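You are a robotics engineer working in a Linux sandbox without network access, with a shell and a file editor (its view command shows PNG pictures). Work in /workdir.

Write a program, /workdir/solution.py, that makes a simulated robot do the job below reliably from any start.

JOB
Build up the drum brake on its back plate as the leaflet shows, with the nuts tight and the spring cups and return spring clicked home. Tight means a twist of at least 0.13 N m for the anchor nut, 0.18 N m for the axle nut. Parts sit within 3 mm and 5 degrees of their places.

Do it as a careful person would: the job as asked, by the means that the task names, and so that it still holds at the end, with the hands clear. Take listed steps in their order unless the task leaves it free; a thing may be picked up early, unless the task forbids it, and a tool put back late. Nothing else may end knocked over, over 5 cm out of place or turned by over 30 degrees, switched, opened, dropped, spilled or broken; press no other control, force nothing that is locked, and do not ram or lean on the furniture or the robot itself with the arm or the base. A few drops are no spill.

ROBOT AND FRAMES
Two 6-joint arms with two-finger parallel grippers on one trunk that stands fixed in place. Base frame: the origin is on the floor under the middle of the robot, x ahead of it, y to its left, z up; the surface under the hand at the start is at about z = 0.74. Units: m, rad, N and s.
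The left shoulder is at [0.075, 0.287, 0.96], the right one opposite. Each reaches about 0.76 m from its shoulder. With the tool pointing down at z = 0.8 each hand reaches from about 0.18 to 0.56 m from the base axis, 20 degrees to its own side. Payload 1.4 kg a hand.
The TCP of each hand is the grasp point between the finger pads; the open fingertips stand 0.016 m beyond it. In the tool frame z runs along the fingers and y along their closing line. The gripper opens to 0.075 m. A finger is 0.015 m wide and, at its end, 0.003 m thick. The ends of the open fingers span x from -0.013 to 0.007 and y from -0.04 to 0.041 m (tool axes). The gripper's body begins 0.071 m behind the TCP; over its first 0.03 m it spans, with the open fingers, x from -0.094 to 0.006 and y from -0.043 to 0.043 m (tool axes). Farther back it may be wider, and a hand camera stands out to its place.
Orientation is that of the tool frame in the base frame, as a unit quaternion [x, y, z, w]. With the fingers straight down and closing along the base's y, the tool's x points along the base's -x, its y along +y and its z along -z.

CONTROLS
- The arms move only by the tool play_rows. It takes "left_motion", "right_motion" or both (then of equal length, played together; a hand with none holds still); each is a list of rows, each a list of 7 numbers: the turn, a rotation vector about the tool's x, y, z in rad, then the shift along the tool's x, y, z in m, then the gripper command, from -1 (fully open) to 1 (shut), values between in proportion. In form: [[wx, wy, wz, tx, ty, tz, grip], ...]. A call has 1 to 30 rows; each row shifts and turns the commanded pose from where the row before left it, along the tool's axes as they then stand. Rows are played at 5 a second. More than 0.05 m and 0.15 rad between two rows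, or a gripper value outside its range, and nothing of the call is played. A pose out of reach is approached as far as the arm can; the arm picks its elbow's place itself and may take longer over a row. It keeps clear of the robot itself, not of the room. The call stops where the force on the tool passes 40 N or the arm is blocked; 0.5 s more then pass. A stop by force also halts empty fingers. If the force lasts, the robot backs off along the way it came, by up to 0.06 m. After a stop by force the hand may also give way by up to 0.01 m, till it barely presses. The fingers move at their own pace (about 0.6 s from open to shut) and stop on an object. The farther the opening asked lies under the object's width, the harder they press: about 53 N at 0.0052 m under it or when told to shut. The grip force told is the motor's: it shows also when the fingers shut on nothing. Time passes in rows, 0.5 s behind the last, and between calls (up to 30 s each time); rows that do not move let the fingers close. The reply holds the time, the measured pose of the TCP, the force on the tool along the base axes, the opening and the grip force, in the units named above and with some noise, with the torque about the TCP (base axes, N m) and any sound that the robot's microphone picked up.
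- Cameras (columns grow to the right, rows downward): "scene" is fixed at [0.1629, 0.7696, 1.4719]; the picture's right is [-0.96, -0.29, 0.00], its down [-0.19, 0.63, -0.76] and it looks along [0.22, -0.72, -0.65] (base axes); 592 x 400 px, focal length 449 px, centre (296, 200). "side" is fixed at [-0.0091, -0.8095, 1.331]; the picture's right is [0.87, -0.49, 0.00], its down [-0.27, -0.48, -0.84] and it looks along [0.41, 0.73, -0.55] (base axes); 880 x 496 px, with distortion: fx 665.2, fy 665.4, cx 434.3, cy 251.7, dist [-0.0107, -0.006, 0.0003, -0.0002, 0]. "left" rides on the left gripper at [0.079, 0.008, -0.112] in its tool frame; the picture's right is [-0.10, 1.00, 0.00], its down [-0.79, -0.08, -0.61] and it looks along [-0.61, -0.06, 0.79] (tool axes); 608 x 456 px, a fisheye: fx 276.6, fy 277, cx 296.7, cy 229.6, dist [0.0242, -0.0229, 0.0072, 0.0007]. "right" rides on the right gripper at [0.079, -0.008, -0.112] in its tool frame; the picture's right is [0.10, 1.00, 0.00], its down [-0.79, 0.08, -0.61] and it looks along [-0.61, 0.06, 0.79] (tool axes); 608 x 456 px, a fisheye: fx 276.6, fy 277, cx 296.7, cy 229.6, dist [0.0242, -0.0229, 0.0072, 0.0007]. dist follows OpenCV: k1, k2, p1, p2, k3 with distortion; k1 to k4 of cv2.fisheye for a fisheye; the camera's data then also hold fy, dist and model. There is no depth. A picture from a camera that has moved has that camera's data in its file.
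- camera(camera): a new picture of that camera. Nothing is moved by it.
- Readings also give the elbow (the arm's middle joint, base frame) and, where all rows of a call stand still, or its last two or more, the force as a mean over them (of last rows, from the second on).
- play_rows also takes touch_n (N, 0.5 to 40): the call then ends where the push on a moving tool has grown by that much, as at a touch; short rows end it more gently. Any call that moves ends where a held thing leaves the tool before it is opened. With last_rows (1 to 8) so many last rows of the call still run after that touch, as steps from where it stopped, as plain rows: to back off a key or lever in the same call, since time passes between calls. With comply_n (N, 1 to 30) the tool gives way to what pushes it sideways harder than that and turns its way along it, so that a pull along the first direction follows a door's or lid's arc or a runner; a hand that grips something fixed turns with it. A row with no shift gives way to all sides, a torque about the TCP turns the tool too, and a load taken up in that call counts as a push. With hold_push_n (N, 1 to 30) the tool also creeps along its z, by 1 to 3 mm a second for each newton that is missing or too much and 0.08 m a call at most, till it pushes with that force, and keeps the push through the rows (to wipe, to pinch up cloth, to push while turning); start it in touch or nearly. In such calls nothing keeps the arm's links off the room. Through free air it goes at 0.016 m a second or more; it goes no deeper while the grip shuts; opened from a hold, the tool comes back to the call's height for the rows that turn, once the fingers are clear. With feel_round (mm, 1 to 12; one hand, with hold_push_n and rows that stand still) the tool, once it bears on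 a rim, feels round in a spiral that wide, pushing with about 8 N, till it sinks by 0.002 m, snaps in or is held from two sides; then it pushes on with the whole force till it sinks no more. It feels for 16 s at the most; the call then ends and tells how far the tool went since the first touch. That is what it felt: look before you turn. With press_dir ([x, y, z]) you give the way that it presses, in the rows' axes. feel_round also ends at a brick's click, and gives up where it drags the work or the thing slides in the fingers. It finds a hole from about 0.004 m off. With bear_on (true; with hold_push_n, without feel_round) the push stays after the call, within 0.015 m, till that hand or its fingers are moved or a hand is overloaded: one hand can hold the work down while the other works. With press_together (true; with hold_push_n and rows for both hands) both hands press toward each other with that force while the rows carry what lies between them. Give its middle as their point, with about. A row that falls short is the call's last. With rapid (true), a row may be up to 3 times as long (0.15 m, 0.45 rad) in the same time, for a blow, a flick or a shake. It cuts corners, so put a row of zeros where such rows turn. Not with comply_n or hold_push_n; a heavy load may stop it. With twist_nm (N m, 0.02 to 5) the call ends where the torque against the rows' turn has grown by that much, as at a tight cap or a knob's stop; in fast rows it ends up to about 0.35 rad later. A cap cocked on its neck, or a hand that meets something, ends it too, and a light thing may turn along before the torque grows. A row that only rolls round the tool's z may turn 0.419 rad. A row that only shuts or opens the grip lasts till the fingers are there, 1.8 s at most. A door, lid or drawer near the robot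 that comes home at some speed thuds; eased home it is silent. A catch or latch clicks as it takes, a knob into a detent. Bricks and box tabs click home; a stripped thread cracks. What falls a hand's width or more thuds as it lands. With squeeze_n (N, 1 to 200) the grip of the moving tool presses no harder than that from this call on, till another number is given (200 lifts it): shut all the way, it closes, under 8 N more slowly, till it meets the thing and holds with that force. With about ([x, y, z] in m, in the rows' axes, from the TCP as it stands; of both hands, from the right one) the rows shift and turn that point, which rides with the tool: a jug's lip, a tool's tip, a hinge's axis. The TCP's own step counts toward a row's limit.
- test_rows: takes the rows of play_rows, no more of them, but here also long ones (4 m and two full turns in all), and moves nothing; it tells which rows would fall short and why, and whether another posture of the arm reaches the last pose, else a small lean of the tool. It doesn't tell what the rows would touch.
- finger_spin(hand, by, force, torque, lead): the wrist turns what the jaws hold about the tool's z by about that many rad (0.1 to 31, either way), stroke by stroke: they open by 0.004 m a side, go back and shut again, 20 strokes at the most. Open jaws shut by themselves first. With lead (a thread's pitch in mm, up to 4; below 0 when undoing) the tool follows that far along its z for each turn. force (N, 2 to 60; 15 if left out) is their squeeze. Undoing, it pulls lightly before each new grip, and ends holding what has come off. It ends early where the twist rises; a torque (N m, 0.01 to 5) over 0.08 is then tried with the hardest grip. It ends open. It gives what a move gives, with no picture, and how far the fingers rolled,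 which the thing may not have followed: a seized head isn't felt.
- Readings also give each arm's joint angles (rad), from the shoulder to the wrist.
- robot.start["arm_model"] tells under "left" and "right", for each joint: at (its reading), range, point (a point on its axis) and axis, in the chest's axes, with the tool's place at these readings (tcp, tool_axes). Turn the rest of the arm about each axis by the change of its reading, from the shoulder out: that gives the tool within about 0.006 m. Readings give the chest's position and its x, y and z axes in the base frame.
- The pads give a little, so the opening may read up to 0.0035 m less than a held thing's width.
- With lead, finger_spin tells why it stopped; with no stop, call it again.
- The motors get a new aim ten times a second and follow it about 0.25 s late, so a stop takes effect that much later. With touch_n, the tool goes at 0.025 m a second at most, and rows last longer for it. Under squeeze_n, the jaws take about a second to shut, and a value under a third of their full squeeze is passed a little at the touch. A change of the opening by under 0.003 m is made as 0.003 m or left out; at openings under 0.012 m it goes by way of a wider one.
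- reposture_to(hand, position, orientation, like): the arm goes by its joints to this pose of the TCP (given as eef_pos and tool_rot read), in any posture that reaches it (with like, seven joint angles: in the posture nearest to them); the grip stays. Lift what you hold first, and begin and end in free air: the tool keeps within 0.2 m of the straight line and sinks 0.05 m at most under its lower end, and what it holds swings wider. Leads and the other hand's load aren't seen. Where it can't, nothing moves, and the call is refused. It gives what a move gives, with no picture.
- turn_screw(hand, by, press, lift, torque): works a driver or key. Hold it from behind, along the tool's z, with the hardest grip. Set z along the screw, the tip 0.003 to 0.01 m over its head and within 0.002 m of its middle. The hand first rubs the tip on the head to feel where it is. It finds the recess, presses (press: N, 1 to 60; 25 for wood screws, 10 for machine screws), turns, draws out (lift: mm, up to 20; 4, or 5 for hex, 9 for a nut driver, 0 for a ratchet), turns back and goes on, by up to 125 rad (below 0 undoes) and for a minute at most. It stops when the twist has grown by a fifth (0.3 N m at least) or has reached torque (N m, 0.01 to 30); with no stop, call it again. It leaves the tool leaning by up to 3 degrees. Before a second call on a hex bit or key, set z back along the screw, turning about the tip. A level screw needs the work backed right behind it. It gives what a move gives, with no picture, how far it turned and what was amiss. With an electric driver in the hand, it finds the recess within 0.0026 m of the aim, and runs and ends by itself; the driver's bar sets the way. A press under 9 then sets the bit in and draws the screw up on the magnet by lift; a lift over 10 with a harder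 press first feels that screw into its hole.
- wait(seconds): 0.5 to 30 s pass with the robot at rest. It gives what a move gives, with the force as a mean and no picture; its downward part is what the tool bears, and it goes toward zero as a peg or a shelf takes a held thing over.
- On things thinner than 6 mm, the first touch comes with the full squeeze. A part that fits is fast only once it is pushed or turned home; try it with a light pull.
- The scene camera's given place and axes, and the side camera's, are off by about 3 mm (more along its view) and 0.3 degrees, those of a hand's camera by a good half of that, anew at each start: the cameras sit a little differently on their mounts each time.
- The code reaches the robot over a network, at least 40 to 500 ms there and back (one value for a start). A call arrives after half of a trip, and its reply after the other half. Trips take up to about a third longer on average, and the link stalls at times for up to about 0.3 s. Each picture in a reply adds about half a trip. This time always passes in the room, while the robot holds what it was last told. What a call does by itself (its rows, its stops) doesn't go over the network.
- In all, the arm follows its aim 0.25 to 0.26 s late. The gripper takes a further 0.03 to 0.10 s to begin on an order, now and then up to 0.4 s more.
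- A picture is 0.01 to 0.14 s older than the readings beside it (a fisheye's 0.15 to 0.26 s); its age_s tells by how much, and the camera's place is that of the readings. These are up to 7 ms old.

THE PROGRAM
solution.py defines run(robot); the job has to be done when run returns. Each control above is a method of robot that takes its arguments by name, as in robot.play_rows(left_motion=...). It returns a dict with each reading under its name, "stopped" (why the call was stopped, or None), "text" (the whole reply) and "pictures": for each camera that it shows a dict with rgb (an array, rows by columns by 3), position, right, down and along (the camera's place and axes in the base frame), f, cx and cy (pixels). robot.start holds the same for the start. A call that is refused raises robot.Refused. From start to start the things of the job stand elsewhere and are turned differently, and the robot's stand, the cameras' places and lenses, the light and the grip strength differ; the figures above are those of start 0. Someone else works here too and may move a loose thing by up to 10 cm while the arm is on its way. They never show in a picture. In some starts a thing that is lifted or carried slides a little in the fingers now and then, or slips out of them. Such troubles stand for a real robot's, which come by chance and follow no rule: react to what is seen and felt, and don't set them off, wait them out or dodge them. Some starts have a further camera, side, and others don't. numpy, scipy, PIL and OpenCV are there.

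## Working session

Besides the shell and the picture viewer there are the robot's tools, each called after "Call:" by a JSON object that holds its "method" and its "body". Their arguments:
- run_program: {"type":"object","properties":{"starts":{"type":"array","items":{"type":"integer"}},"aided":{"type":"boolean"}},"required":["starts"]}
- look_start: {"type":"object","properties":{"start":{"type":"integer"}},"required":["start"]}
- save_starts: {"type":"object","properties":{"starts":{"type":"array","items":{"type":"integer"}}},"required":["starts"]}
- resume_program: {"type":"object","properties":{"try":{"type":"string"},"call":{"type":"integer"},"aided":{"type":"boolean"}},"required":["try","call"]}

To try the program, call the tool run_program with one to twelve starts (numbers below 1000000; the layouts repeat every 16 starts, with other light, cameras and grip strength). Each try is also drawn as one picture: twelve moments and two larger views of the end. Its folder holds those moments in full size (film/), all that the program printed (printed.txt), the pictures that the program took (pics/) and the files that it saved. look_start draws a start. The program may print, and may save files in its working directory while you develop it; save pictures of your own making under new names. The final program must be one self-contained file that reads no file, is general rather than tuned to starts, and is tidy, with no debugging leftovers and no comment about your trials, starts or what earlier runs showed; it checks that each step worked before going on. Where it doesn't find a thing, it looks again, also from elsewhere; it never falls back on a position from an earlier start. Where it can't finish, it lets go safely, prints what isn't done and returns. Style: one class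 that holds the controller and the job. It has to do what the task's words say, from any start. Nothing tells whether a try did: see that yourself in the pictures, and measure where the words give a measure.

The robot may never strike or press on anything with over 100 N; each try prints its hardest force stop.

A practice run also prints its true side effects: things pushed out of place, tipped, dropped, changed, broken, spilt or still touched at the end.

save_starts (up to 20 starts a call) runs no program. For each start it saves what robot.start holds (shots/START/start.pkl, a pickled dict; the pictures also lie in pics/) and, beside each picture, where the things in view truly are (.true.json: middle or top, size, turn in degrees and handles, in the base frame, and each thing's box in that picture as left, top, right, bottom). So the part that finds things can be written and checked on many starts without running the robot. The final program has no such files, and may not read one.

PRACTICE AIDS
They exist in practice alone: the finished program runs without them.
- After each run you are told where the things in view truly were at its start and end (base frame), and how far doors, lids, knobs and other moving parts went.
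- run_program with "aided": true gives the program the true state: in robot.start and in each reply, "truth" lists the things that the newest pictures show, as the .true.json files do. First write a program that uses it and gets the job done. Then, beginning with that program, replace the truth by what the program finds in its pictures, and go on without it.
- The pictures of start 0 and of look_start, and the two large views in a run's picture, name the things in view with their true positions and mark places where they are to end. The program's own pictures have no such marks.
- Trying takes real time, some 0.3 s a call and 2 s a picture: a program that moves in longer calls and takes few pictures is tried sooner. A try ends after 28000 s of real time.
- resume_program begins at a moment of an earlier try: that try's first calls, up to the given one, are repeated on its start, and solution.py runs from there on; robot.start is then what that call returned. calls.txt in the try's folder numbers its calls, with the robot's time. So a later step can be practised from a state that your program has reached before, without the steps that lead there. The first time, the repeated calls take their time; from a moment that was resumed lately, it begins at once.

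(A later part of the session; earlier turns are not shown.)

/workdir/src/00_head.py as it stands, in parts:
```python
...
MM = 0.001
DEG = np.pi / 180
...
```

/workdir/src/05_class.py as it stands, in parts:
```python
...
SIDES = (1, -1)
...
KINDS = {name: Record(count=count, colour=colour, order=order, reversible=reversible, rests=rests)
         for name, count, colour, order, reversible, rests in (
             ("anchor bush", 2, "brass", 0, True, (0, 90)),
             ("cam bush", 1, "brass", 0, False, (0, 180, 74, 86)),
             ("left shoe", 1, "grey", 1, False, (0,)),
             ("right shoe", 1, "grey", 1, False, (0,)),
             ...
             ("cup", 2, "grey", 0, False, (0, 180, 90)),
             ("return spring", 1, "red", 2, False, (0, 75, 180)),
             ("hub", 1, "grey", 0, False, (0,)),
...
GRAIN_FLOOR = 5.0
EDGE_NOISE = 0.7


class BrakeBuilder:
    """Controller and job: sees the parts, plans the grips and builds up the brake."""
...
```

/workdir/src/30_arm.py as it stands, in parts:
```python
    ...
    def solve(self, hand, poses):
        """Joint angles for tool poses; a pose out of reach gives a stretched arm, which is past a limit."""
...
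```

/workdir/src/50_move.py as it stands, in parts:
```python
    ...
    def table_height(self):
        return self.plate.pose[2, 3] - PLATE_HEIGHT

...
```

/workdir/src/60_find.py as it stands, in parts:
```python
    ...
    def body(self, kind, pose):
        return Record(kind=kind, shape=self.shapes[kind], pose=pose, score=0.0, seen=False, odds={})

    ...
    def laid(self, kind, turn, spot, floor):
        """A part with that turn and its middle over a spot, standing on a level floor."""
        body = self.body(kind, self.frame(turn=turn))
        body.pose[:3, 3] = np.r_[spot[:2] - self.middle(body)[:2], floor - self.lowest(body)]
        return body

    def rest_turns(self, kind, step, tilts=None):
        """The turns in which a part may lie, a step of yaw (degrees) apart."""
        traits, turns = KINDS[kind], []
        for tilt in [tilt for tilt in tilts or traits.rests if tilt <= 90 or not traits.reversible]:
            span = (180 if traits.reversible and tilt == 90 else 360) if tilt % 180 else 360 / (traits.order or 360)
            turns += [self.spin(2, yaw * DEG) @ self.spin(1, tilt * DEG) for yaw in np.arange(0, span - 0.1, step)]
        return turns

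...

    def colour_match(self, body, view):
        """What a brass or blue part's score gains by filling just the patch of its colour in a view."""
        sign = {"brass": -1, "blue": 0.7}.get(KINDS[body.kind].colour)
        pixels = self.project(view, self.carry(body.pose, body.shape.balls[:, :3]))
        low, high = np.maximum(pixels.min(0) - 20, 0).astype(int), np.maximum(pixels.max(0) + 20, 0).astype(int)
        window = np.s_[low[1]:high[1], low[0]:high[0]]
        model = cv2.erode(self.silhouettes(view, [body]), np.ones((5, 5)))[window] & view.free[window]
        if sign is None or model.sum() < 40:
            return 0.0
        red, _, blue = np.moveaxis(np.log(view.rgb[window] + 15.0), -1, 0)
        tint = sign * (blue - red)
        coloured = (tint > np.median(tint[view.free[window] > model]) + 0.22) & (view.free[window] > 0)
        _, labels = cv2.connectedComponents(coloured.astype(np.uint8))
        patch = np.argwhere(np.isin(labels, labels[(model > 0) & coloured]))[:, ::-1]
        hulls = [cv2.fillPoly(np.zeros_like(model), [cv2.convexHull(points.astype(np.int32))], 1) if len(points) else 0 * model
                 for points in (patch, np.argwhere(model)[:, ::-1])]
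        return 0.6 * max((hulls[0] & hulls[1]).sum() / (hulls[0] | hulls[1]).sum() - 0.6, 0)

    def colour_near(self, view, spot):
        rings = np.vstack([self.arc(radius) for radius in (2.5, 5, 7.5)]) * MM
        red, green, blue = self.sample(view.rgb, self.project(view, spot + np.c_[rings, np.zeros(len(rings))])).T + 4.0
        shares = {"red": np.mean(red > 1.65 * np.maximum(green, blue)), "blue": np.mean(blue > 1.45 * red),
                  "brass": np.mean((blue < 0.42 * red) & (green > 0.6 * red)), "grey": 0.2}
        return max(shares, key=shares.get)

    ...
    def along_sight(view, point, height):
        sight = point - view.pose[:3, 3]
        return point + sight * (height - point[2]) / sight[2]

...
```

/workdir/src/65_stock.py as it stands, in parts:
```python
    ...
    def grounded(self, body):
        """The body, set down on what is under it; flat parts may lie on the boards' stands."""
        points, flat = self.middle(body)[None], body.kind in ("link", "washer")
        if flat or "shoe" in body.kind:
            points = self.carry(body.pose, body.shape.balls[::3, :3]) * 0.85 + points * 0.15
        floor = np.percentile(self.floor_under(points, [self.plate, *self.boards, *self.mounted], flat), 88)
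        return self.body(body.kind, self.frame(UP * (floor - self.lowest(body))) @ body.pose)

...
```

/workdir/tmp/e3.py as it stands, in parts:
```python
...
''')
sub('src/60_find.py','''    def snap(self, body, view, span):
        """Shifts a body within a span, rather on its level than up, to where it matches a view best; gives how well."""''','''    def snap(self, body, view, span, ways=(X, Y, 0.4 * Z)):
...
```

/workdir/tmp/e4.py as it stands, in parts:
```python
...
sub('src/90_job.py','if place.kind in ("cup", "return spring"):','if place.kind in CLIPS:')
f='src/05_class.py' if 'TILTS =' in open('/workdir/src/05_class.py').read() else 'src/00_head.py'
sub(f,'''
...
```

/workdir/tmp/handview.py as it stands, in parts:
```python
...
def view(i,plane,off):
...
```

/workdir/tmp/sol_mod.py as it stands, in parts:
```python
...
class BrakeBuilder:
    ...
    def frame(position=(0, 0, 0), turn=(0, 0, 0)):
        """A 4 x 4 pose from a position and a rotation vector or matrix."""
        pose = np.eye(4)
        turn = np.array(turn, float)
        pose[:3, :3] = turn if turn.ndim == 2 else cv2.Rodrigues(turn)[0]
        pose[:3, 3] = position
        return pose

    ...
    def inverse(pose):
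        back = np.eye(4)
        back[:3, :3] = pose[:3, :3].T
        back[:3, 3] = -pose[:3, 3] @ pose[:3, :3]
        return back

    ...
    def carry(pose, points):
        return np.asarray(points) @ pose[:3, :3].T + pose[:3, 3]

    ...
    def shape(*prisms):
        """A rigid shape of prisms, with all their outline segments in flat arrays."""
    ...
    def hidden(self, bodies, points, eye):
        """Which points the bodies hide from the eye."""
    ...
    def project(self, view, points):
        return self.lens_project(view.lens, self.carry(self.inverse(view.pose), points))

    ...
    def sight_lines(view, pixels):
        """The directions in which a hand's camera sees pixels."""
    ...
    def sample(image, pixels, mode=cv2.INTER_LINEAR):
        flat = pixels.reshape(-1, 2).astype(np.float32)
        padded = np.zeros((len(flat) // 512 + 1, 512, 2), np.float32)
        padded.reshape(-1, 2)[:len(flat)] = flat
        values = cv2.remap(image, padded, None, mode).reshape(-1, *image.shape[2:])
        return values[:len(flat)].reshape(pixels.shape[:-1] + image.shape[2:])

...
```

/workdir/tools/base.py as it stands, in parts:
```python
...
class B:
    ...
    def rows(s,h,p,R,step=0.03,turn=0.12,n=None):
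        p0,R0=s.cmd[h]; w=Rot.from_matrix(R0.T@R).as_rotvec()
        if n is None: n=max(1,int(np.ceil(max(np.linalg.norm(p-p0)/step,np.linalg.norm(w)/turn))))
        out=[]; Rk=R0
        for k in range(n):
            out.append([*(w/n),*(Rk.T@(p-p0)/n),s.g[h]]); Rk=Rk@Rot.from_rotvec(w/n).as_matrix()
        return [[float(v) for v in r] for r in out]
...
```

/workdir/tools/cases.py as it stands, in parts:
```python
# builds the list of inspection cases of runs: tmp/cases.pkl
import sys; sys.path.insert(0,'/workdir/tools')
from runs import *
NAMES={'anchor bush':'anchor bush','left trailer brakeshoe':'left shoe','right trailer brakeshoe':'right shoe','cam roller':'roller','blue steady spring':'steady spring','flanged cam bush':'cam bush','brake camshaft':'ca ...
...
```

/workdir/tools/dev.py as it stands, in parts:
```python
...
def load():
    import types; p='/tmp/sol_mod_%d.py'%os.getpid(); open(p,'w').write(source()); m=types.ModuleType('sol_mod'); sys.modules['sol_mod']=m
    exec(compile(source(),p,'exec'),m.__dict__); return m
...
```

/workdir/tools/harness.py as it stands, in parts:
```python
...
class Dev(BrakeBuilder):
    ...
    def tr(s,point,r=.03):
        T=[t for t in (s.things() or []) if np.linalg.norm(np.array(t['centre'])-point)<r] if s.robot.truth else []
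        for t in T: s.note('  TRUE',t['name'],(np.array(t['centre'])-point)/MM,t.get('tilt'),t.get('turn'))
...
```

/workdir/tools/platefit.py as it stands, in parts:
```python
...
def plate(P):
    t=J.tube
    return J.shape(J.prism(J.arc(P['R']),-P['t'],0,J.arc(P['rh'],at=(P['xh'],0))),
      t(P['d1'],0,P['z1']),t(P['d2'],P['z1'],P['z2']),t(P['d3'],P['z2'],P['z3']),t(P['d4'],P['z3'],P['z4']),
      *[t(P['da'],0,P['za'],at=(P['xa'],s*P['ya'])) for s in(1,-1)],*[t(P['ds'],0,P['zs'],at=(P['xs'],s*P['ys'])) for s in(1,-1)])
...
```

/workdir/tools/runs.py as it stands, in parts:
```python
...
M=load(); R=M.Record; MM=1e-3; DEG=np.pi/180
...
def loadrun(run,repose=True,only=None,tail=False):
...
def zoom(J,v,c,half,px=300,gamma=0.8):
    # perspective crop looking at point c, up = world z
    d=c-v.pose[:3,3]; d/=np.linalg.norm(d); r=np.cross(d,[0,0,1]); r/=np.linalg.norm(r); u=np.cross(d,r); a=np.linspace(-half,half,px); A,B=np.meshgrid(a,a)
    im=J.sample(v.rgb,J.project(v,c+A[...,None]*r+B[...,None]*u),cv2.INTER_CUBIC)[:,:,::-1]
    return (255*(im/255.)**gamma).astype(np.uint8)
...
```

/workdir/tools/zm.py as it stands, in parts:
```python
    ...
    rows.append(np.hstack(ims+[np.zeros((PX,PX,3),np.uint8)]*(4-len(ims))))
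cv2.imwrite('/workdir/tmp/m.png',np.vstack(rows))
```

```bash
cd /workdir; export OMP_NUM_THREADS=1 OPENBLAS_NUM_THREADS=1; cat > tmp/c2.py <<'E'
import sys; sys.path.insert(0,'/workdir/tools')
from cases import *
C=pickle.load(open('tmp/cases.pkl','rb'))
sel=eval(sys.argv[1]); seen=set(); ims=[]
for i,c in enumerate(C):
    t=c['truth']; name=t and NAMES[t['name']]; tilt=t and t['tilt']
    if not sel(c,name,tilt): continue
    key=(c['run'],tuple(np.round(c['point'][:2]/.03)))
    if key in seen: continue
    seen.add(key)
    J,V,T=loadrun(c['run'],repose=False,only=lambda k:k['n'] in c['ns'])
    row=[]
    for v in (V*2)[:2]:
        im=zoom(J,v,c['point'],float(os.environ.get('H',.03)),140,1.0).copy(); L=np.log(im+15.)
        tint=L[...,0]-L[...,2]; g=L[...,1]-(L[...,0]+L[...,2])/2
        ch=np.clip(np.dstack([(tint-np.median(tint))*300+128]*3),0,255).astype(np.uint8)
        cv2.putText(im,'%d %s'%(i,c['run'][-2:]),(2,12),0,.4,(0,0,255),1); cv2.putText(ch,'%s %s'%(name,tilt),(2,12),0,.4,(0,0,255),1); row+=[im,ch]
    ims.append(np.hstack(row))
    if len(ims)>=24: break
ims+=[ims[0]*0]*(-len(ims)%3); cv2.imwrite('tmp/m.png',np.vstack([np.hstack(ims[i:i+3]) for i in range(0,len(ims),3)]))
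E
python tmp/c2.py "lambda c,n,t: n and t>10 and n!='left shoe'"
```

```text
(no output)
```

View /workdir/tmp/m.png

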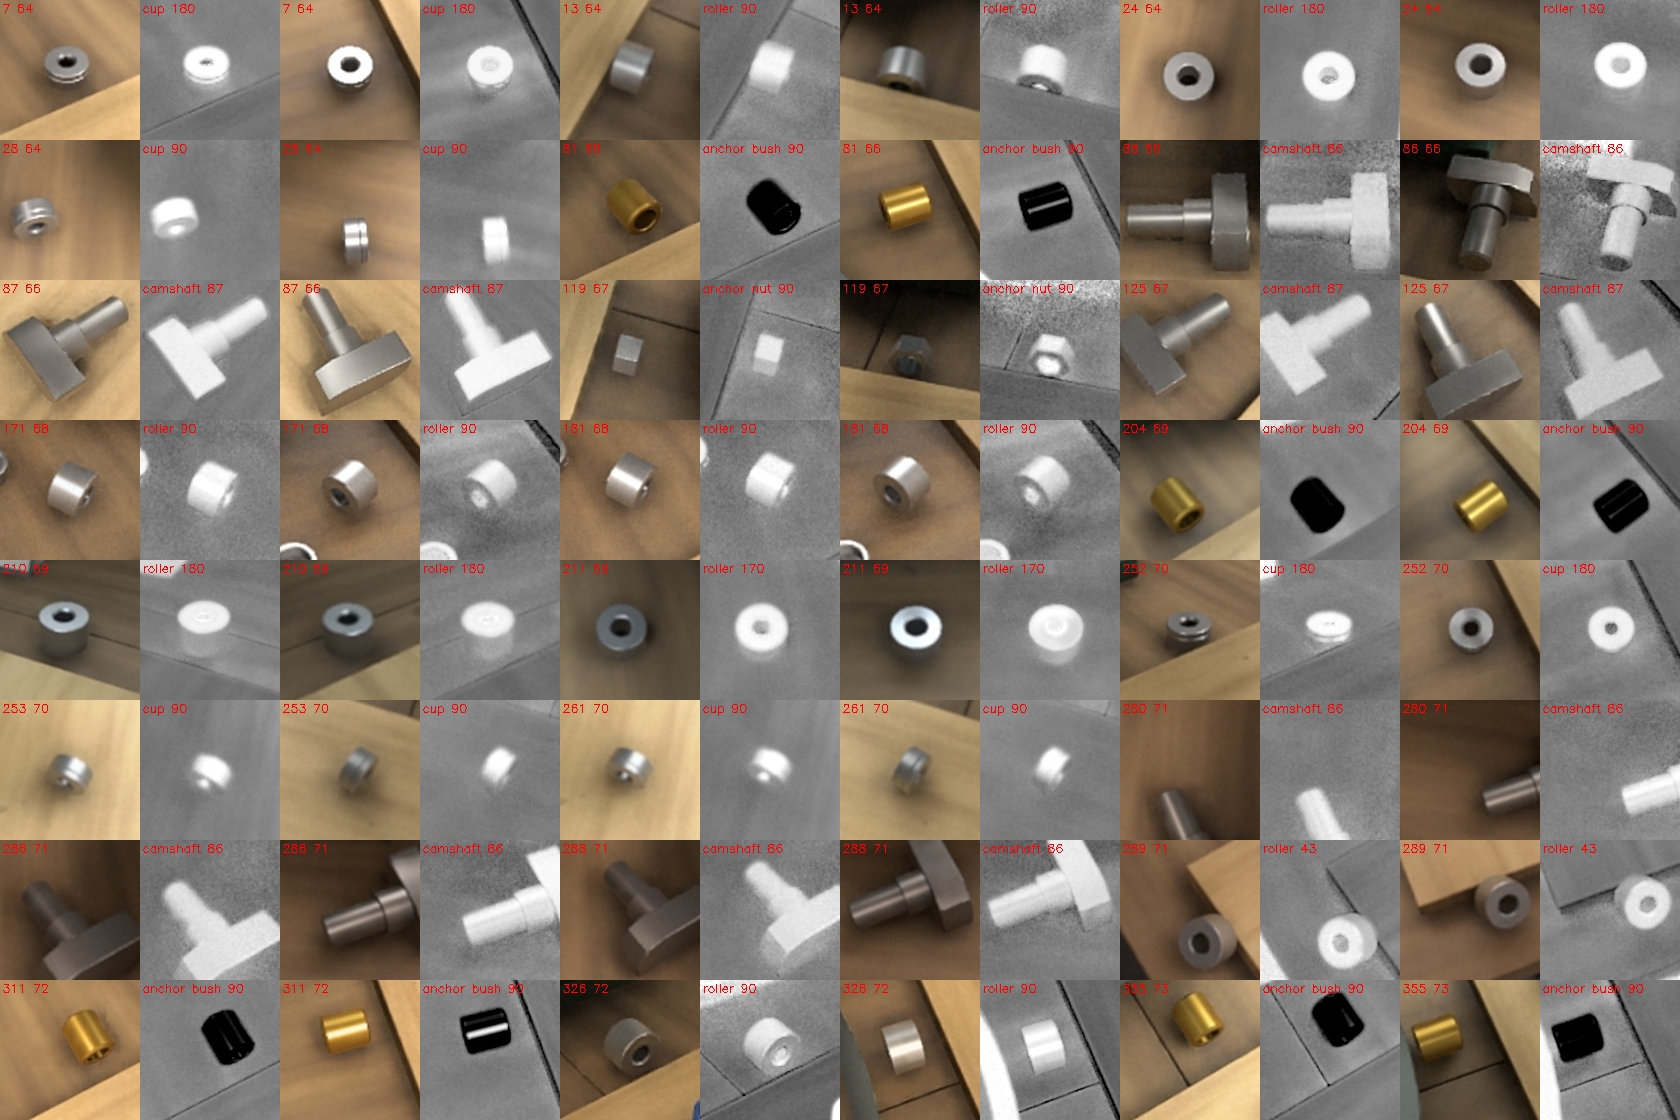

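```bash
cd /workdir; export OMP_NUM_THREADS=1 OPENBLAS_NUM_THREADS=1; cat > tmp/c3.py <<'E'
import sys; sys.path.insert(0,'/workdir/tools')
from cases import *
C=pickle.load(open('tmp/cases.pkl','rb')); rows=[]
for i in map(int,sys.argv[1:]):
    c=C[i]; J,V,T=loadrun(c['run'],repose=False,only=lambda k:k['n'] in c['ns']); v=V[0]
    row=[v.rgb[:330,60:550,::-1]]
    for off in (0.1,6):
        L=np.log(cv2.GaussianBlur(v.rgb.astype(np.float32),(0,0),1.0)+off); t=L[...,2]-L[...,0]; g=L[...,1]-L[...,0]
        rays=J.sight_lines(v,np.indices(t.shape)[::-1].transpose(1,2,0).astype(float))
        m=(v.free>0); w=np.percentile(t[m],25); gw=np.median(g[m&(abs(t-w)<.05)])
        row.append(np.clip(np.dstack([(t-w)*250+100]*3),0,255).astype(np.uint8)[:330,60:550])
    row.append(np.clip(np.dstack([(g-gw-0.45*(t-w))*400+128]*3),0,255).astype(np.uint8)[:330,60:550])
    print(i,w,gw); rows.append(np.hstack(row))
cv2.imwrite('tmp/m.png',np.vstack(rows))
E
python tmp/c3.py 86 119 210 286
```

```text
86 -0.49306297 -0.17221403
119 -0.46738672 -0.15554237
210 -0.36338353 -0.12387133
286 -0.5510254 -0.26168966
```

View /workdir/tmp/m.png

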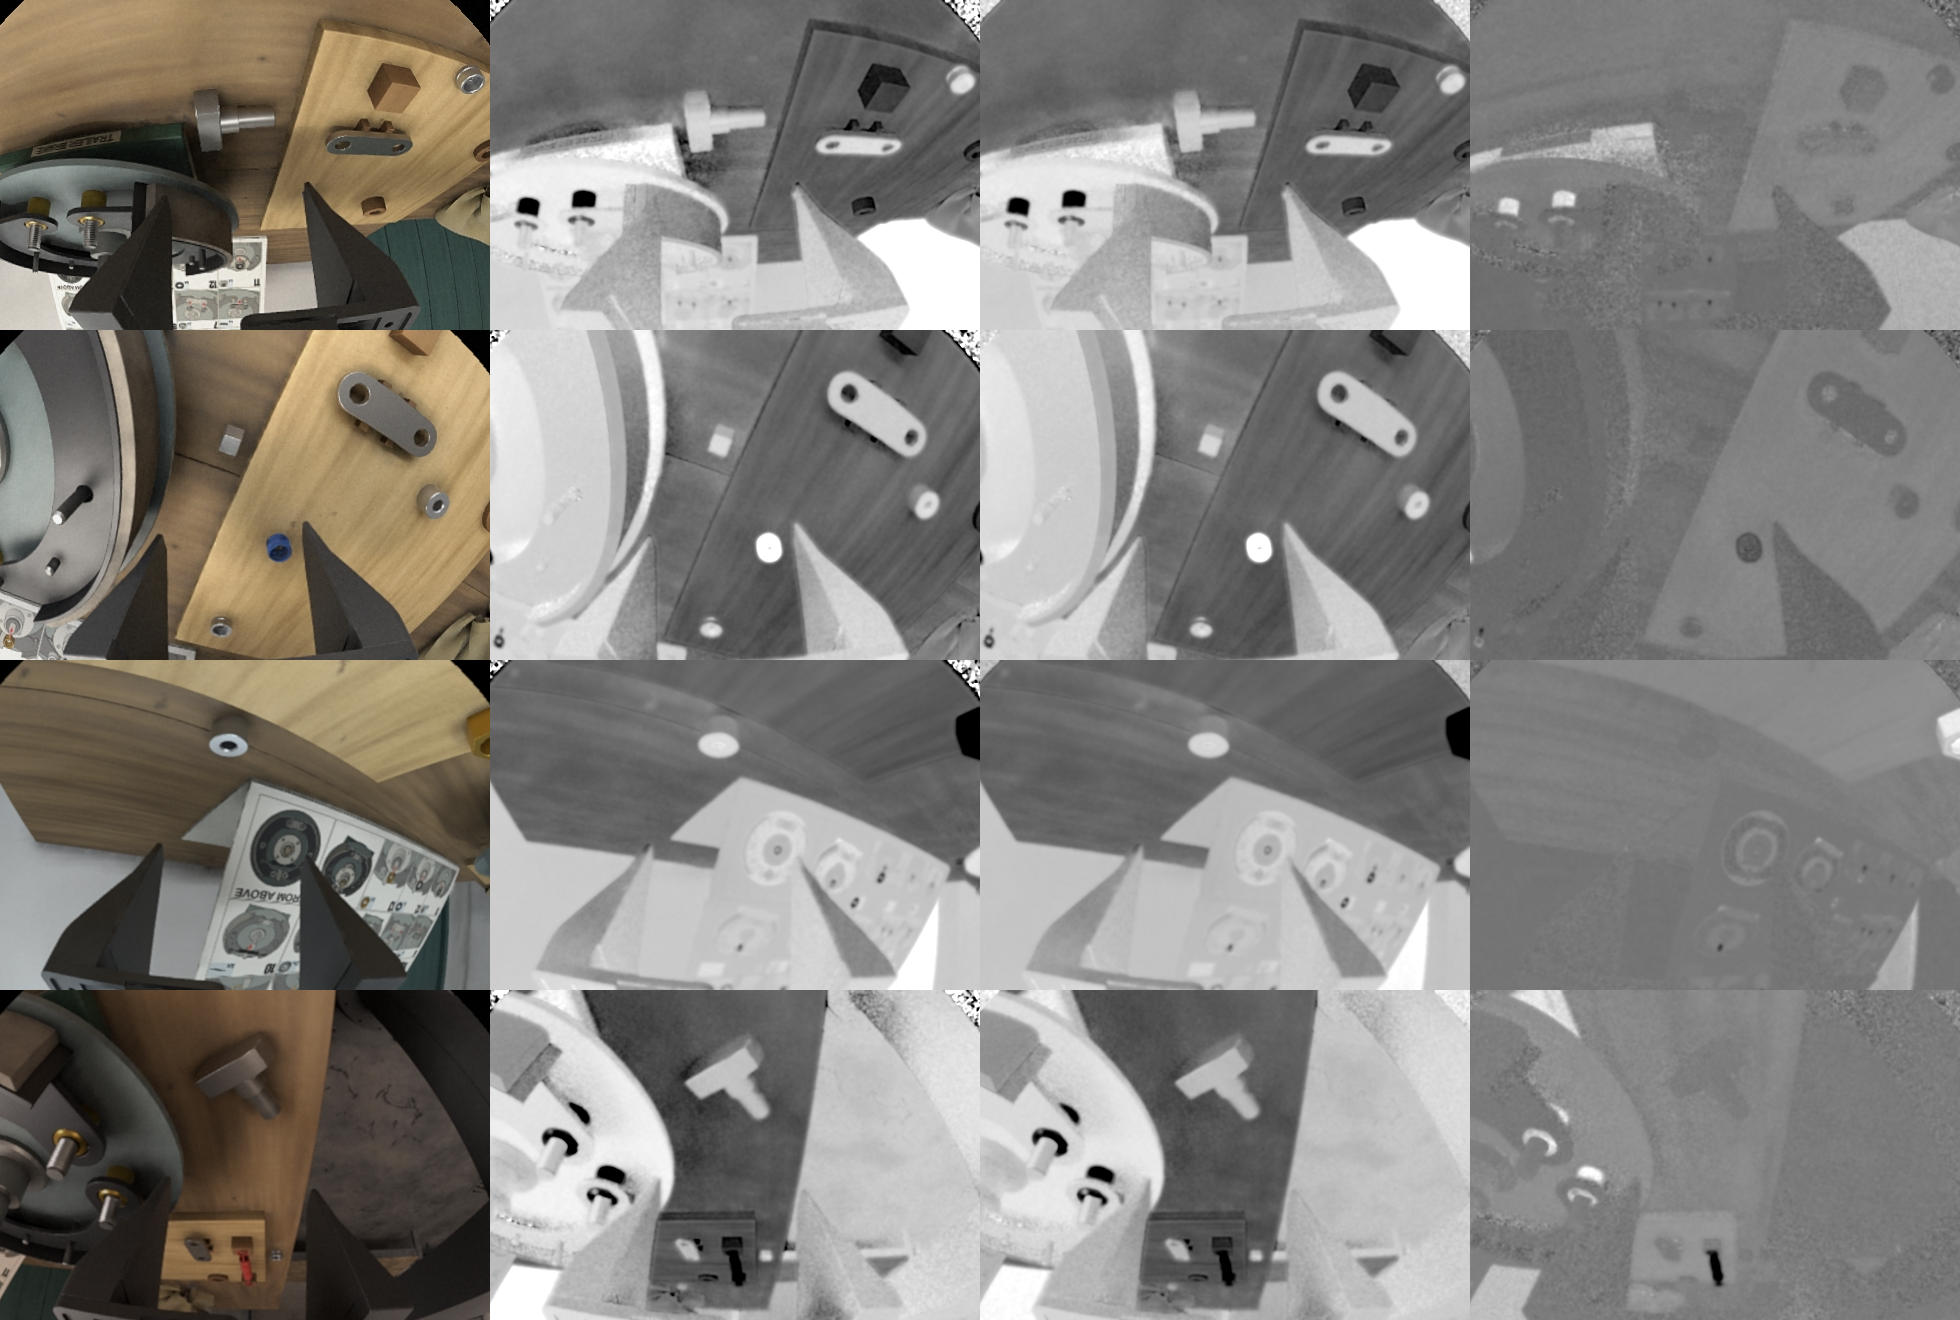

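```bash
cd /workdir; export OMP_NUM_THREADS=1 OPENBLAS_NUM_THREADS=1; cat > tmp/c4.py <<'E'
import sys; sys.path.insert(0,'/workdir/tools')
from cases import *
C=pickle.load(open('tmp/cases.pkl','rb')); seen=set(); ims=[]
for i,c in enumerate(C):
    if c['kind']!='return spring': continue
    key=(c['run'],tuple(np.round(c['point'][:2]/.05)))
    if key in seen: continue
    seen.add(key)
    J,V,T=loadrun(c['run'],repose=False,only=lambda k:k['n'] in c['ns']); row=[]
    for v in (V*2)[:2]:
        im=zoom(J,v,c['point'],.09,240,1.0).copy(); L=np.log(im+5.)
        ch=np.clip(np.dstack([(L[...,2]-L[...,1])*250]*3),0,255).astype(np.uint8)
        cv2.putText(im,'%d %s'%(i,c['run'][-2:]),(2,12),0,.4,(0,0,255),1); row+=[im,ch]
    ims.append(np.hstack(row))
print(len(ims)); ims=ims[:14]
ims+=[ims[0]*0]*(-len(ims)%2); cv2.imwrite('tmp/m.png',np.vstack([np.hstack(ims[i:i+2]) for i in range(0,len(ims),2)]))
E
python tmp/c4.py
```

```text
23
```

View /workdir/tmp/m.png

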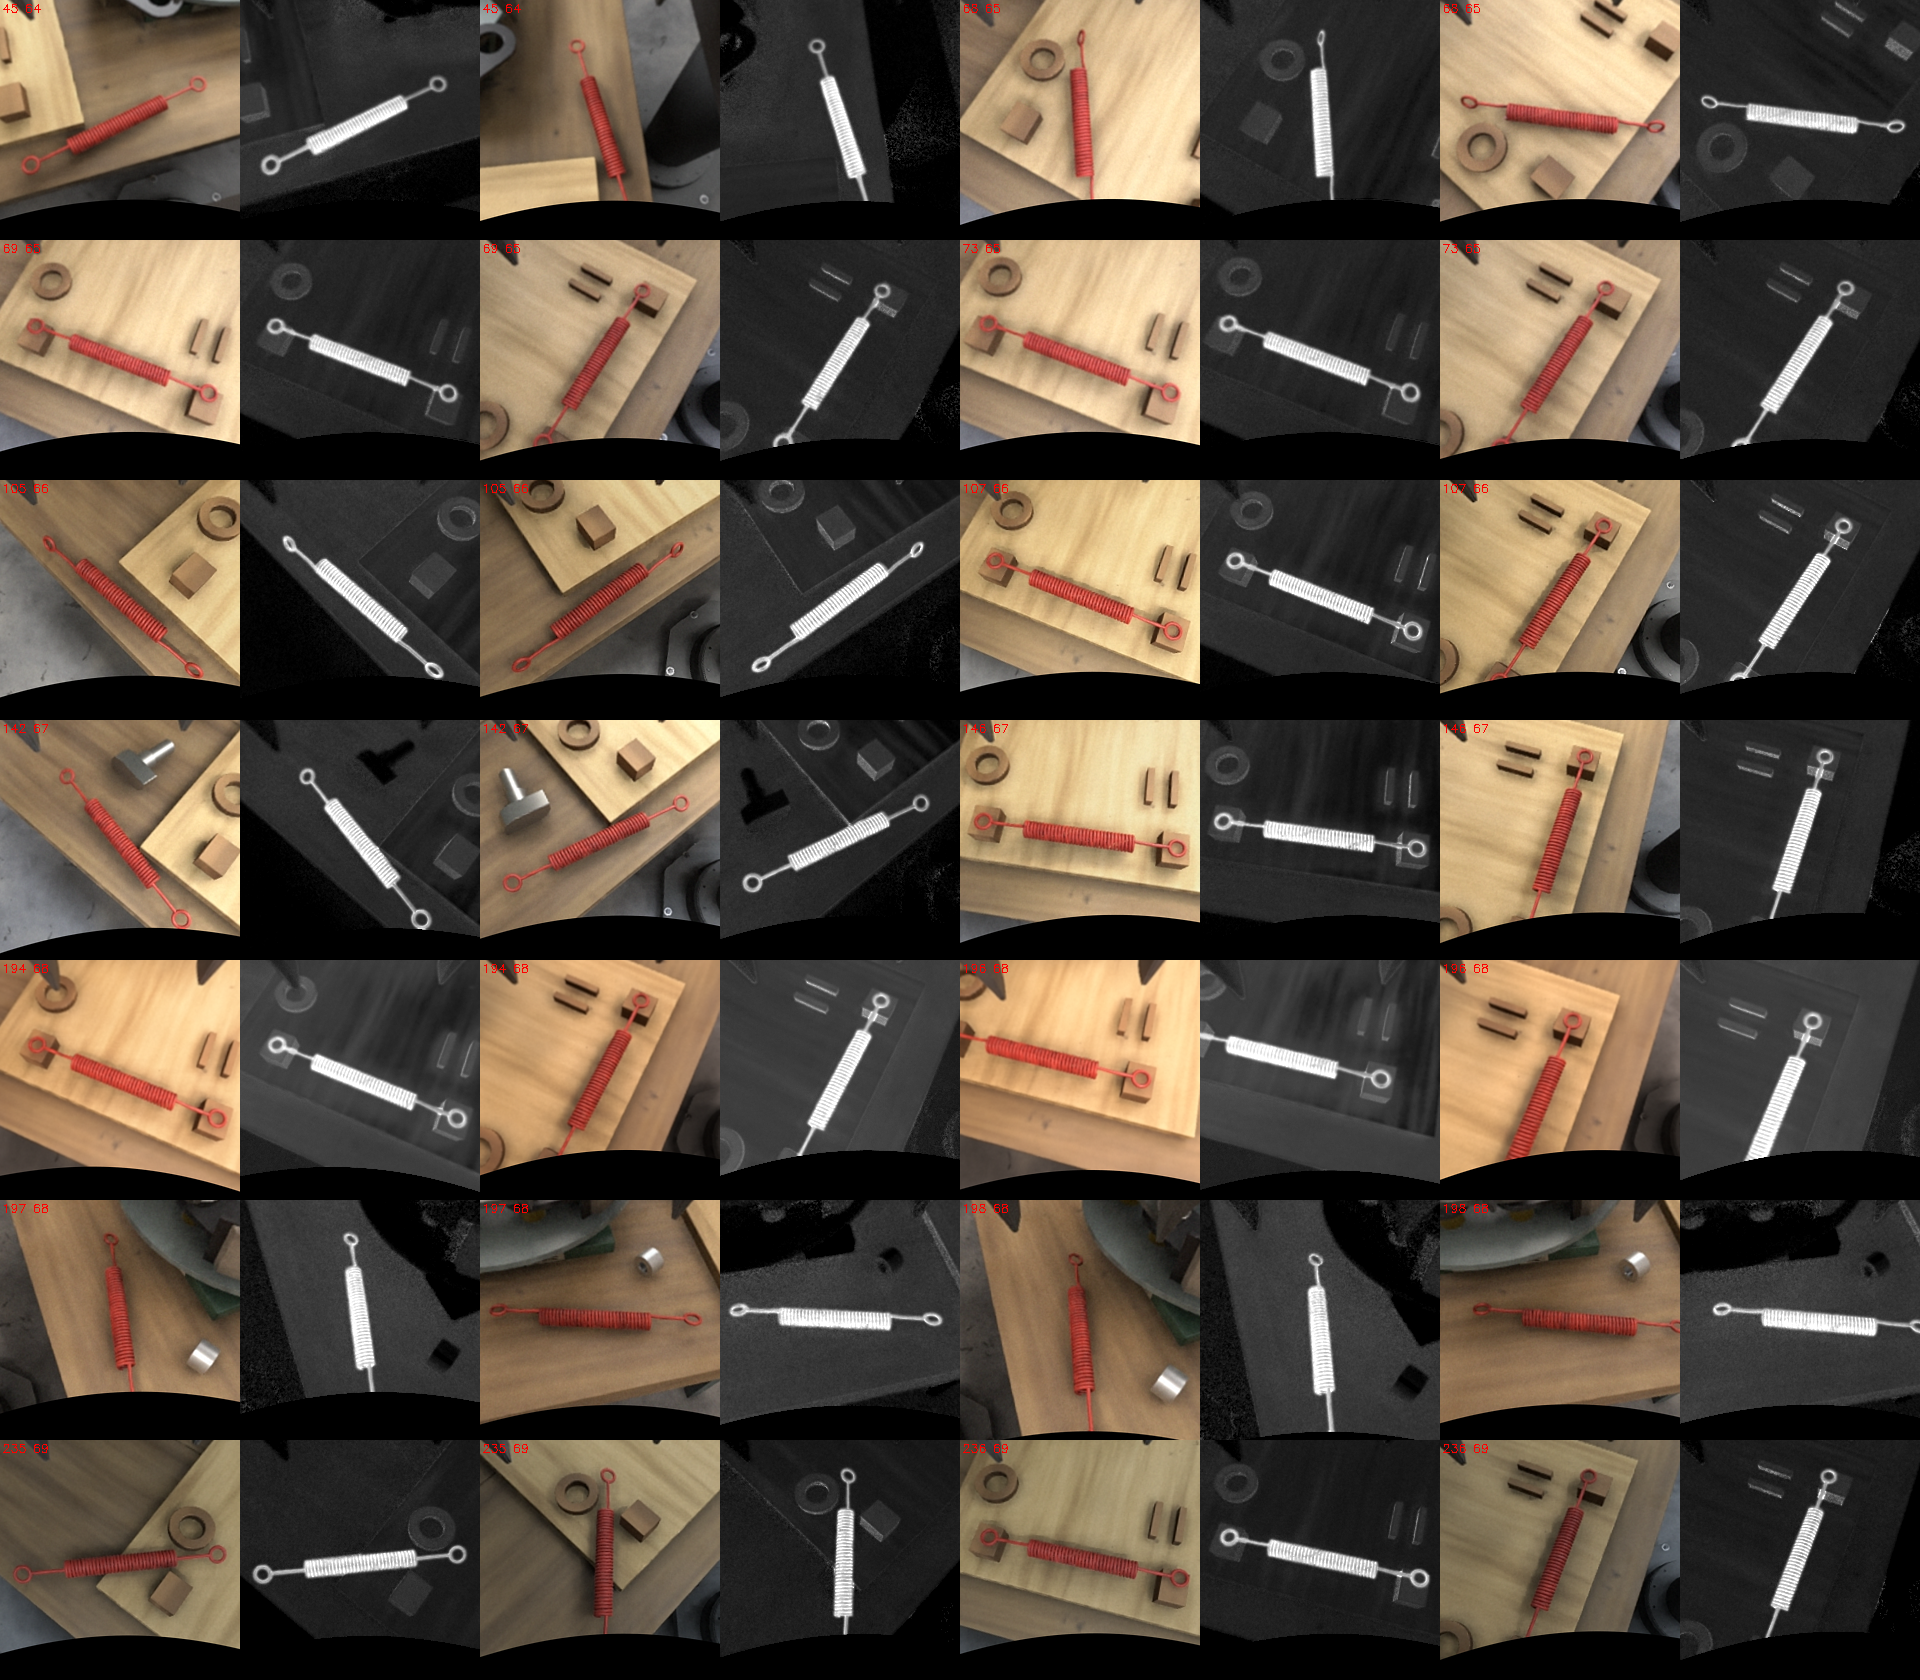

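```bash
cd /workdir; export OMP_NUM_THREADS=1 OPENBLAS_NUM_THREADS=1; cp -r src tmp/src_bak2; cat tools/ed.py; cat tools/dev.py | head -30; cat > src/25_stain.py <<'E'

    # ------------------------------------------------------------------ colour stains

    def close_up(self, view, spot, colour, reach):
        """A straightened piece of a view round a spot: how far each cell is stained with a colour, and which cells are free."""
        eye, cell = view.pose[:3, 3], max(0.6 * MM, reach / 110)
        half, ahead = int(reach / cell), (spot - eye) / np.linalg.norm(spot - eye)
        right = np.cross(view.pose[:3, 1], ahead) / np.linalg.norm(np.cross(view.pose[:3, 1], ahead))
        pose, focus = self.frame(eye, np.c_[right, np.cross(ahead, right), ahead]), np.linalg.norm(spot - eye) / cell
        rays = np.stack(np.meshgrid(*[np.arange(-half, half + 1.0)] * 2, focus), -1)[:, :, 0] @ pose[:3, :3].T
        pixels = self.project(view, eye + rays)
        free = self.sample(view.free, pixels, cv2.INTER_NEAREST)
        if colour == "grey":
            ground = eye + rays[::4, ::4] * (self.table_height() - eye[2]) / np.minimum(rays[::4, ::4, 2:], -0.05 * focus)
            fixed = [self.plate, Record(shape=self.shapes["stand"], pose=self.plate.pose), *self.mounted]
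            covered = self.hidden(fixed, ground.reshape(-1, 3), eye).reshape(ground.shape[:2]).astype(np.uint8)
            free &= 1 - cv2.resize(cv2.dilate(covered, np.ones((3, 3))), free.shape)
        more, less, floor, full = STAINS[colour]
        logs = np.log(cv2.GaussianBlur(self.sample(view.rgb, pixels).astype(np.float32), (0, 0), 0.8) + 5)
        tint = logs[..., more] - logs[..., less]
        wood = np.percentile(tint[free > 0], 30 if colour == "grey" else 70) if free.any() else 0
        return Record(pose=pose, focus=focus, half=half, cell=cell, colour=colour, free=free.astype(np.float32),
                      stain=np.clip((tint - wood - floor) / full, 0, 1).astype(np.float32) * free)

    def paint(self, close_up, body):
        """How a body would stain a close-up; steep grey faces mirror the wood, and stain it less."""
        image, local = np.zeros(np.multiply(close_up.free.shape, 2), np.uint8), self.inverse(close_up.pose) @ body.pose
        eye, upright = self.inverse(local)[:3, 3], body.pose[2, 2] ** 2

        def fill(points, shade):
            points = self.carry(local, points)
            cells = points[..., :2] / np.maximum(points[..., 2:], 0.02) * close_up.focus + close_up.half
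            for corners in np.round(cells * 32 + 8).astype(np.int32):
                cv2.fillConvexPoly(image, cv2.convexHull(corners), 255 * (shade if close_up.colour == "grey" else 1), shift=4)

        for prism in sorted(body.shape.prisms, key=lambda prism: -abs(2 * eye[2] - prism.low - prism.high)):
            levels = sorted((prism.low, prism.high), key=lambda level: abs(level - eye[2]))
            near, far = ([np.c_[loop, np.full(len(loop), level)] for loop in prism.loops] for level in levels)
            fill([np.vstack([near[0], far[0]])], 0.95 - 0.6 * upright)
            fill(near[:1], 0.5 + 0.5 * upright)
            for hole in near[1:]:
                fill([hole], 0.8 if prism.high - prism.low > 6 * MM else 0.2)
        if not body.shape.prisms:
            balls, along = body.shape.balls, body.shape.directions
            aside = np.cross(along, eye - balls[:, :3])
            aside *= balls[:, 3:] / np.linalg.norm(aside, axis=1, keepdims=True)
            fill(np.stack([balls[:, :3] + aside * a + along * b * 0.75 * MM for a, b in product(SIDES, SIDES)], 1), 1)
        return cv2.resize(image, close_up.free.shape, interpolation=cv2.INTER_AREA).astype(np.float32) / 255

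    @staticmethod
    def halo(close_up, painted):
        """The cells in and near a painted body."""
        return (cv2.distanceTransform((painted < 0.1).astype(np.uint8), cv2.DIST_L2, 3) < 5 * MM / close_up.cell).astype(np.float32)

    def agreement(self, close_up, body):
        """How well a body fills the stain round it (0 to 1), and what share of it is free to be seen."""
        painted = self.paint(close_up, body)
        shown, stain = painted * close_up.free, close_up.stain * self.halo(close_up, painted)
        return 2 * (shown * stain).sum() / ((shown ** 2 + stain ** 2).sum() + 1), shown.sum() / (painted.sum() + 1)

    def colour_match(self, body, view):
        """What a part's score gains or loses by the stain of its colour in a view."""
        if "shoe" in body.kind:
            return 0.0
        reach = np.linalg.norm(body.shape.high - body.shape.low) / 2 + 15 * MM
        match, shown = self.agreement(self.close_up(view, self.middle(body), KINDS[body.kind].colour, reach), body)
        return max(match - 0.75, -0.25) * min(shown / 0.7, 1)

    def slide(self, close_up, body, span):
        """Moves a body over its level, within a span, to where it fills a stain best; gives how well."""
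        painted, cells = self.paint(close_up, body), int(span / close_up.cell)
        halo = self.halo(close_up, painted)
        x, y, width, height = cv2.boundingRect(halo.astype(np.uint8))
        if not width:
            return 0.0
        stain, free = (np.pad(image, cells)[y:y + height + 2 * cells, x:x + width + 2 * cells] for image in (close_up.stain, close_up.free))
        shared, seen, shown = (cv2.matchTemplate(image, kernel[y:y + height, x:x + width], cv2.TM_CCORR)
                               for image, kernel in ((stain, painted), (stain ** 2, halo), (0.8 * free + 0.2, painted ** 2)))
        _, match, _, where = cv2.minMaxLoc(2 * shared / (seen + shown + 1))
        middle = self.middle(body)
        moved = middle + close_up.pose[:3, :2] @ np.subtract(where, cells) * close_up.cell
        body.pose = self.frame(self.along_sight(close_up, moved, middle[2]) - middle) @ body.pose
        return match

    def align(self, close_up, body, spread, pivot=None, blurs=(4, 2.5, 1.5, 1.5)):
        """Moves a body about a pivot, within its spreads of shift and turn, until it fills a stain; gives how well."""
        pivot = self.frame(self.middle(body)) if pivot is None else pivot
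        local, state, loose = self.inverse(pivot) @ body.pose, np.zeros(6), np.flatnonzero(spread)
        points = self.carry(local, body.shape.balls[:, :3])
        steps = 1.5 * close_up.cell / np.r_[1, 1, 1, [np.linalg.norm(np.cross(axis, points), axis=1).max() for axis in np.eye(3)]]
        prior = np.diag(np.asarray(spread, float)[loose] ** -2)
        for blur in blurs:
            trials = state + np.vstack([np.zeros(6), np.diag(steps)[loose]])
            paints = [self.paint(close_up, Record(shape=body.shape, pose=pivot @ self.frame(at[:3], at[3:]) @ local)) for at in trials]
            near = self.halo(close_up, paints[0]) * close_up.free
            misses = np.array([cv2.GaussianBlur((painted - close_up.stain) * near, (0, 0), blur)[near > 0] for painted in paints]) / blur
            slopes = (misses[1:] - misses[0]) / steps[loose, None]
            state[loose] -= np.linalg.solve(slopes @ slopes.T + prior, slopes @ misses[0] + prior @ state[loose])
        body.pose = pivot @ self.frame(state[:3], state[3:]) @ local
        return self.agreement(close_up, body)[0]
E
python - <<'E'
import re
p='src/05_class.py'; s=open(p).read()
s=s.replace('''EDGE_NOISE = 0.7
''','''EDGE_NOISE = 0.7
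# A colour's stain: the two channels whose ratio tells it from wood, where the stain begins and how soon it is full.
STAINS = {"grey": (2, 0, 0.05, 0.33), "blue": (2, 0, 0.3, 0.5), "brass": (1, 2, 0.1, 0.35), "red": (0, 1, 0.12, 0.4)}
''')
open(p,'w').write(s)
p='src/60_find.py'; s=open(p).read()
a=s.index('    def colour_match('); b=s.index('    def colour_near(')
s=s[:a]+s[b:]
open(p,'w').write(s)
E
cat > tmp/c5.py <<'E'
import sys; sys.path.insert(0,'/workdir/tools')
from cases import *
import time
C=pickle.load(open('tmp/cases.pkl','rb')); ims=[]
for i in map(int,sys.argv[1:]):
    c=C[i]; J,V,T=loadrun(c['run'],repose=False,only=lambda k:k['n'] in c['ns']); J.mounted=[J.body(*m) for m in V[0].mounted]; row=[]
    kind=NAMES[c['truth']['name']]; spot=np.array(c['truth']['centre'])
    for v in (V*2)[:2]:
        t0=time.time(); cu=J.close_up(v,spot,M.KINDS[kind].colour,.045); t1=time.time(); tr=[]
        for turn in J.rest_turns(kind,30):
            b=J.grounded(J.laid(kind,turn,spot,0)); tr.append((J.slide(cu,b,.015),b))
        t2=time.time(); m,b=max(tr,key=lambda e:e[0]); m2=J.align(cu,b,np.array([3*MM,3*MM,1*MM,0,0,.3])); t3=time.time()
        p=J.paint(cu,b); print(i,kind,c['truth']['tilt'],round(np.arccos(np.clip(b.pose[2,2],-1,1))/DEG),'%.2f %.2f'%(m,m2),np.round((J.middle(b)-spot)/MM,1),'t %.3f %.3f %.3f'%(t1-t0,t2-t1,t3-t2))
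        row+=[cv2.resize((np.dstack([(1-cu.free)*.4,p,cu.stain])*255).astype(np.uint8),(150,150)),cv2.resize((np.dstack([cu.stain]*3)*255).astype(np.uint8),(150,150))]
    ims.append(np.hstack(row))
ims+=[ims[0]*0]*(-len(ims)%3); cv2.imwrite('tmp/m.png',np.vstack([np.hstack(ims[i:i+3]) for i in range(0,len(ims),3)]))
E
python tmp/c5.py 7 13 24 28 81 86 119 171 210 211 252 253 286 289 355
```

```text
def sub(f,a,b):
    f='/workdir/'+f; s=open(f).read(); assert s.count(a)>=1,(f,a); open(f,'w').write(s.replace(a,b))
def method(f,name,text):
    # replace a whole method (with decorator) by text
    import re
    f='/workdir/'+f; s=open(f).read(); m=re.search(r'(    @staticmethod\n)?    def %s\(.*?\n(?=\n    (?:def |@|# ---)|\n*\Z)'%name,s,re.S); assert m,name
    t=text.strip('\n'); open(f,'w').write(s[:m.start()]+t+'\n'+s[m.end():] if t else s[:m.start()]+s[m.end()+1:])
import sys,glob,os,pickle,json
sys.path.insert(0,'/workdir/tools')
import numpy as np, cv2
from montage import montage
np.set_printoptions(precision=3,suppress=True,linewidth=200)
def source():
    fs=sorted(glob.glob('/workdir/src/[0-9]*.py')); return ''.join(open(f).read() for f in fs)
def load():
    import types; p='/tmp/sol_mod_%d.py'%os.getpid(); open(p,'w').write(source()); m=types.ModuleType('sol_mod'); sys.modules['sol_mod']=m
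    exec(compile(source(),p,'exec'),m.__dict__); return m
def pic(path):
    c=json.load(open(path.replace('.png','.json'))); c['rgb']=cv2.imread(path)[:,:,::-1].copy(); return c
def overlay(J,view,bodies,others=(),s=3,crop=None,gamma=0.8,size=None):
    e=J.visible_edges(view,bodies,others)
    if crop is None:
        if len(e.pixels)==0: crop=(0,0,608,300)
        elif size: c=((e.pixels.min(0)+e.pixels.max(0))/2).astype(int); crop=(max(0,c[0]-size//2),max(0,c[1]-size//2),max(0,c[0]-size//2)+size,max(0,c[1]-size//2)+size)
        else: a=np.maximum(e.pixels.min(0)-10,0).astype(int); b=(e.pixels.max(0)+10).astype(int); crop=(*a,*b)
    im=view.rgb[crop[1]:crop[3],crop[0]:crop[2],::-1]; im=(255*(im/255.)**gamma).astype(np.uint8)
    im=cv2.resize(im,None,fx=s,fy=s,interpolation=cv2.INTER_CUBIC)
    if len(e.pixels):
        sup=J.edge_support(view,e)[0]
        for p,k in zip(e.pixels,sup):
            q=((p-crop[:2]+0.5)*s-0.5); cv2.circle(im,tuple(np.round(q*16).astype(int)),12,(0,255,0) if k>0.4 else (0,0,255),-1,cv2.LINE_AA,4)
    return im
7 cup 180 90 0.94 0.94 [-1.4 -2.7  5.8] t 0.006 0.026 0.008
7 cup 180 90 0.92 0.92 [-1.1  0.1  6.9] t 0.008 0.030 0.008
13 roller 90 90 0.96 0.96 [ 0.4 -0.8 -0.5] t 0.008 0.017 0.006
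13 roller 90 0 0.87 0.88 [-0.2 -4.9 -3. ] t 0.006 0.018 0.006
24 roller 180 0 0.97 0.97 [ 0.1 -0.6  1.2] t 0.007 0.020 0.007
24 roller 180 0 0.97 0.97 [ 0.2 -0.4  1.1] t 0.006 0.018 0.006
28 cup 90 90 0.96 0.96 [-0.4 -0.5  0.9] t 0.008 0.024 0.008
28 cup 90 90 0.94 0.96 [ 1.6 -1.5  0.7] t 0.007 0.025 0.008
81 anchor bush 90 90 0.95 0.96 [ 1.5  1.  -0.1] t 0.002 0.017 0.006
81 anchor bush 90 90 0.94 0.95 [ 1.1 -1.1  1.3] t 0.002 0.017 0.006
86 camshaft 86 86 0.93 0.94 [6.3 1.  0.5] t 0.006 0.085 0.008
86 camshaft 86 86 0.84 0.89 [ 0.2 -2.6  2.8] t 0.005 0.079 0.008
119 anchor nut 90 90 0.92 0.92 [-1.1  0.1  1.1] t 0.008 0.011 0.006
119 anchor nut 90 90 0.90 0.90 [-0.7 -1.3  1.2] t 0.006 0.014 0.006
171 roller 90 90 0.96 0.97 [ 2.6  0.2 -0.5] t 0.006 0.018 0.006
171 roller 90 90 0.87 0.86 [ 5.2 -0.6 -0.3] t 0.006 0.018 0.006
210 roller 180 0 0.95 0.96 [-0.4  0.3  1.3] t 0.006 0.016 0.006
210 roller 180 0 0.94 0.95 [-0.6  0.4  1.7] t 0.005 0.016 0.006
211 roller 170 0 0.97 0.97 [-1.2  1.1 -0.8] t 0.006 0.018 0.006
211 roller 170 0 0.95 0.95 [-0.3 -0.3 -0.3] t 0.006 0.018 0.006
252 cup 180 0 0.92 0.92 [-0.2 -1.7  1.9] t 0.007 0.028 0.008
252 cup 180 180 0.95 0.94 [ 0.1 -0.6  2. ] t 0.009 0.029 0.008
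253 cup 90 90 0.86 0.86 [ 1.4  0.9 -0.6] t 0.007 0.019 0.008
253 cup 90 90 0.84 0.83 [-0.7 -2.2  0.2] t 0.007 0.019 0.008
286 camshaft 86 86 0.93 0.94 [ 1.8  3.1 -2.3] t 0.005 0.080 0.008
286 camshaft 86 86 0.93 0.94 [ 4.3 -0.5 -0.8] t 0.005 0.082 0.008
289 roller 43 0 0.93 0.93 [-1.6 -0.5 -3.5] t 0.005 0.017 0.006
289 roller 43 0 0.93 0.93 [-1.8 -2.3 -3.4] t 0.005 0.017 0.006
355 anchor bush 90 90 0.97 0.97 [-1.1  0.1 -1. ] t 0.002 0.016 0.006
355 anchor bush 90 90 0.99 0.99 [-0.3 -0.9 -0.3] t 0.002 0.016 0.006
```

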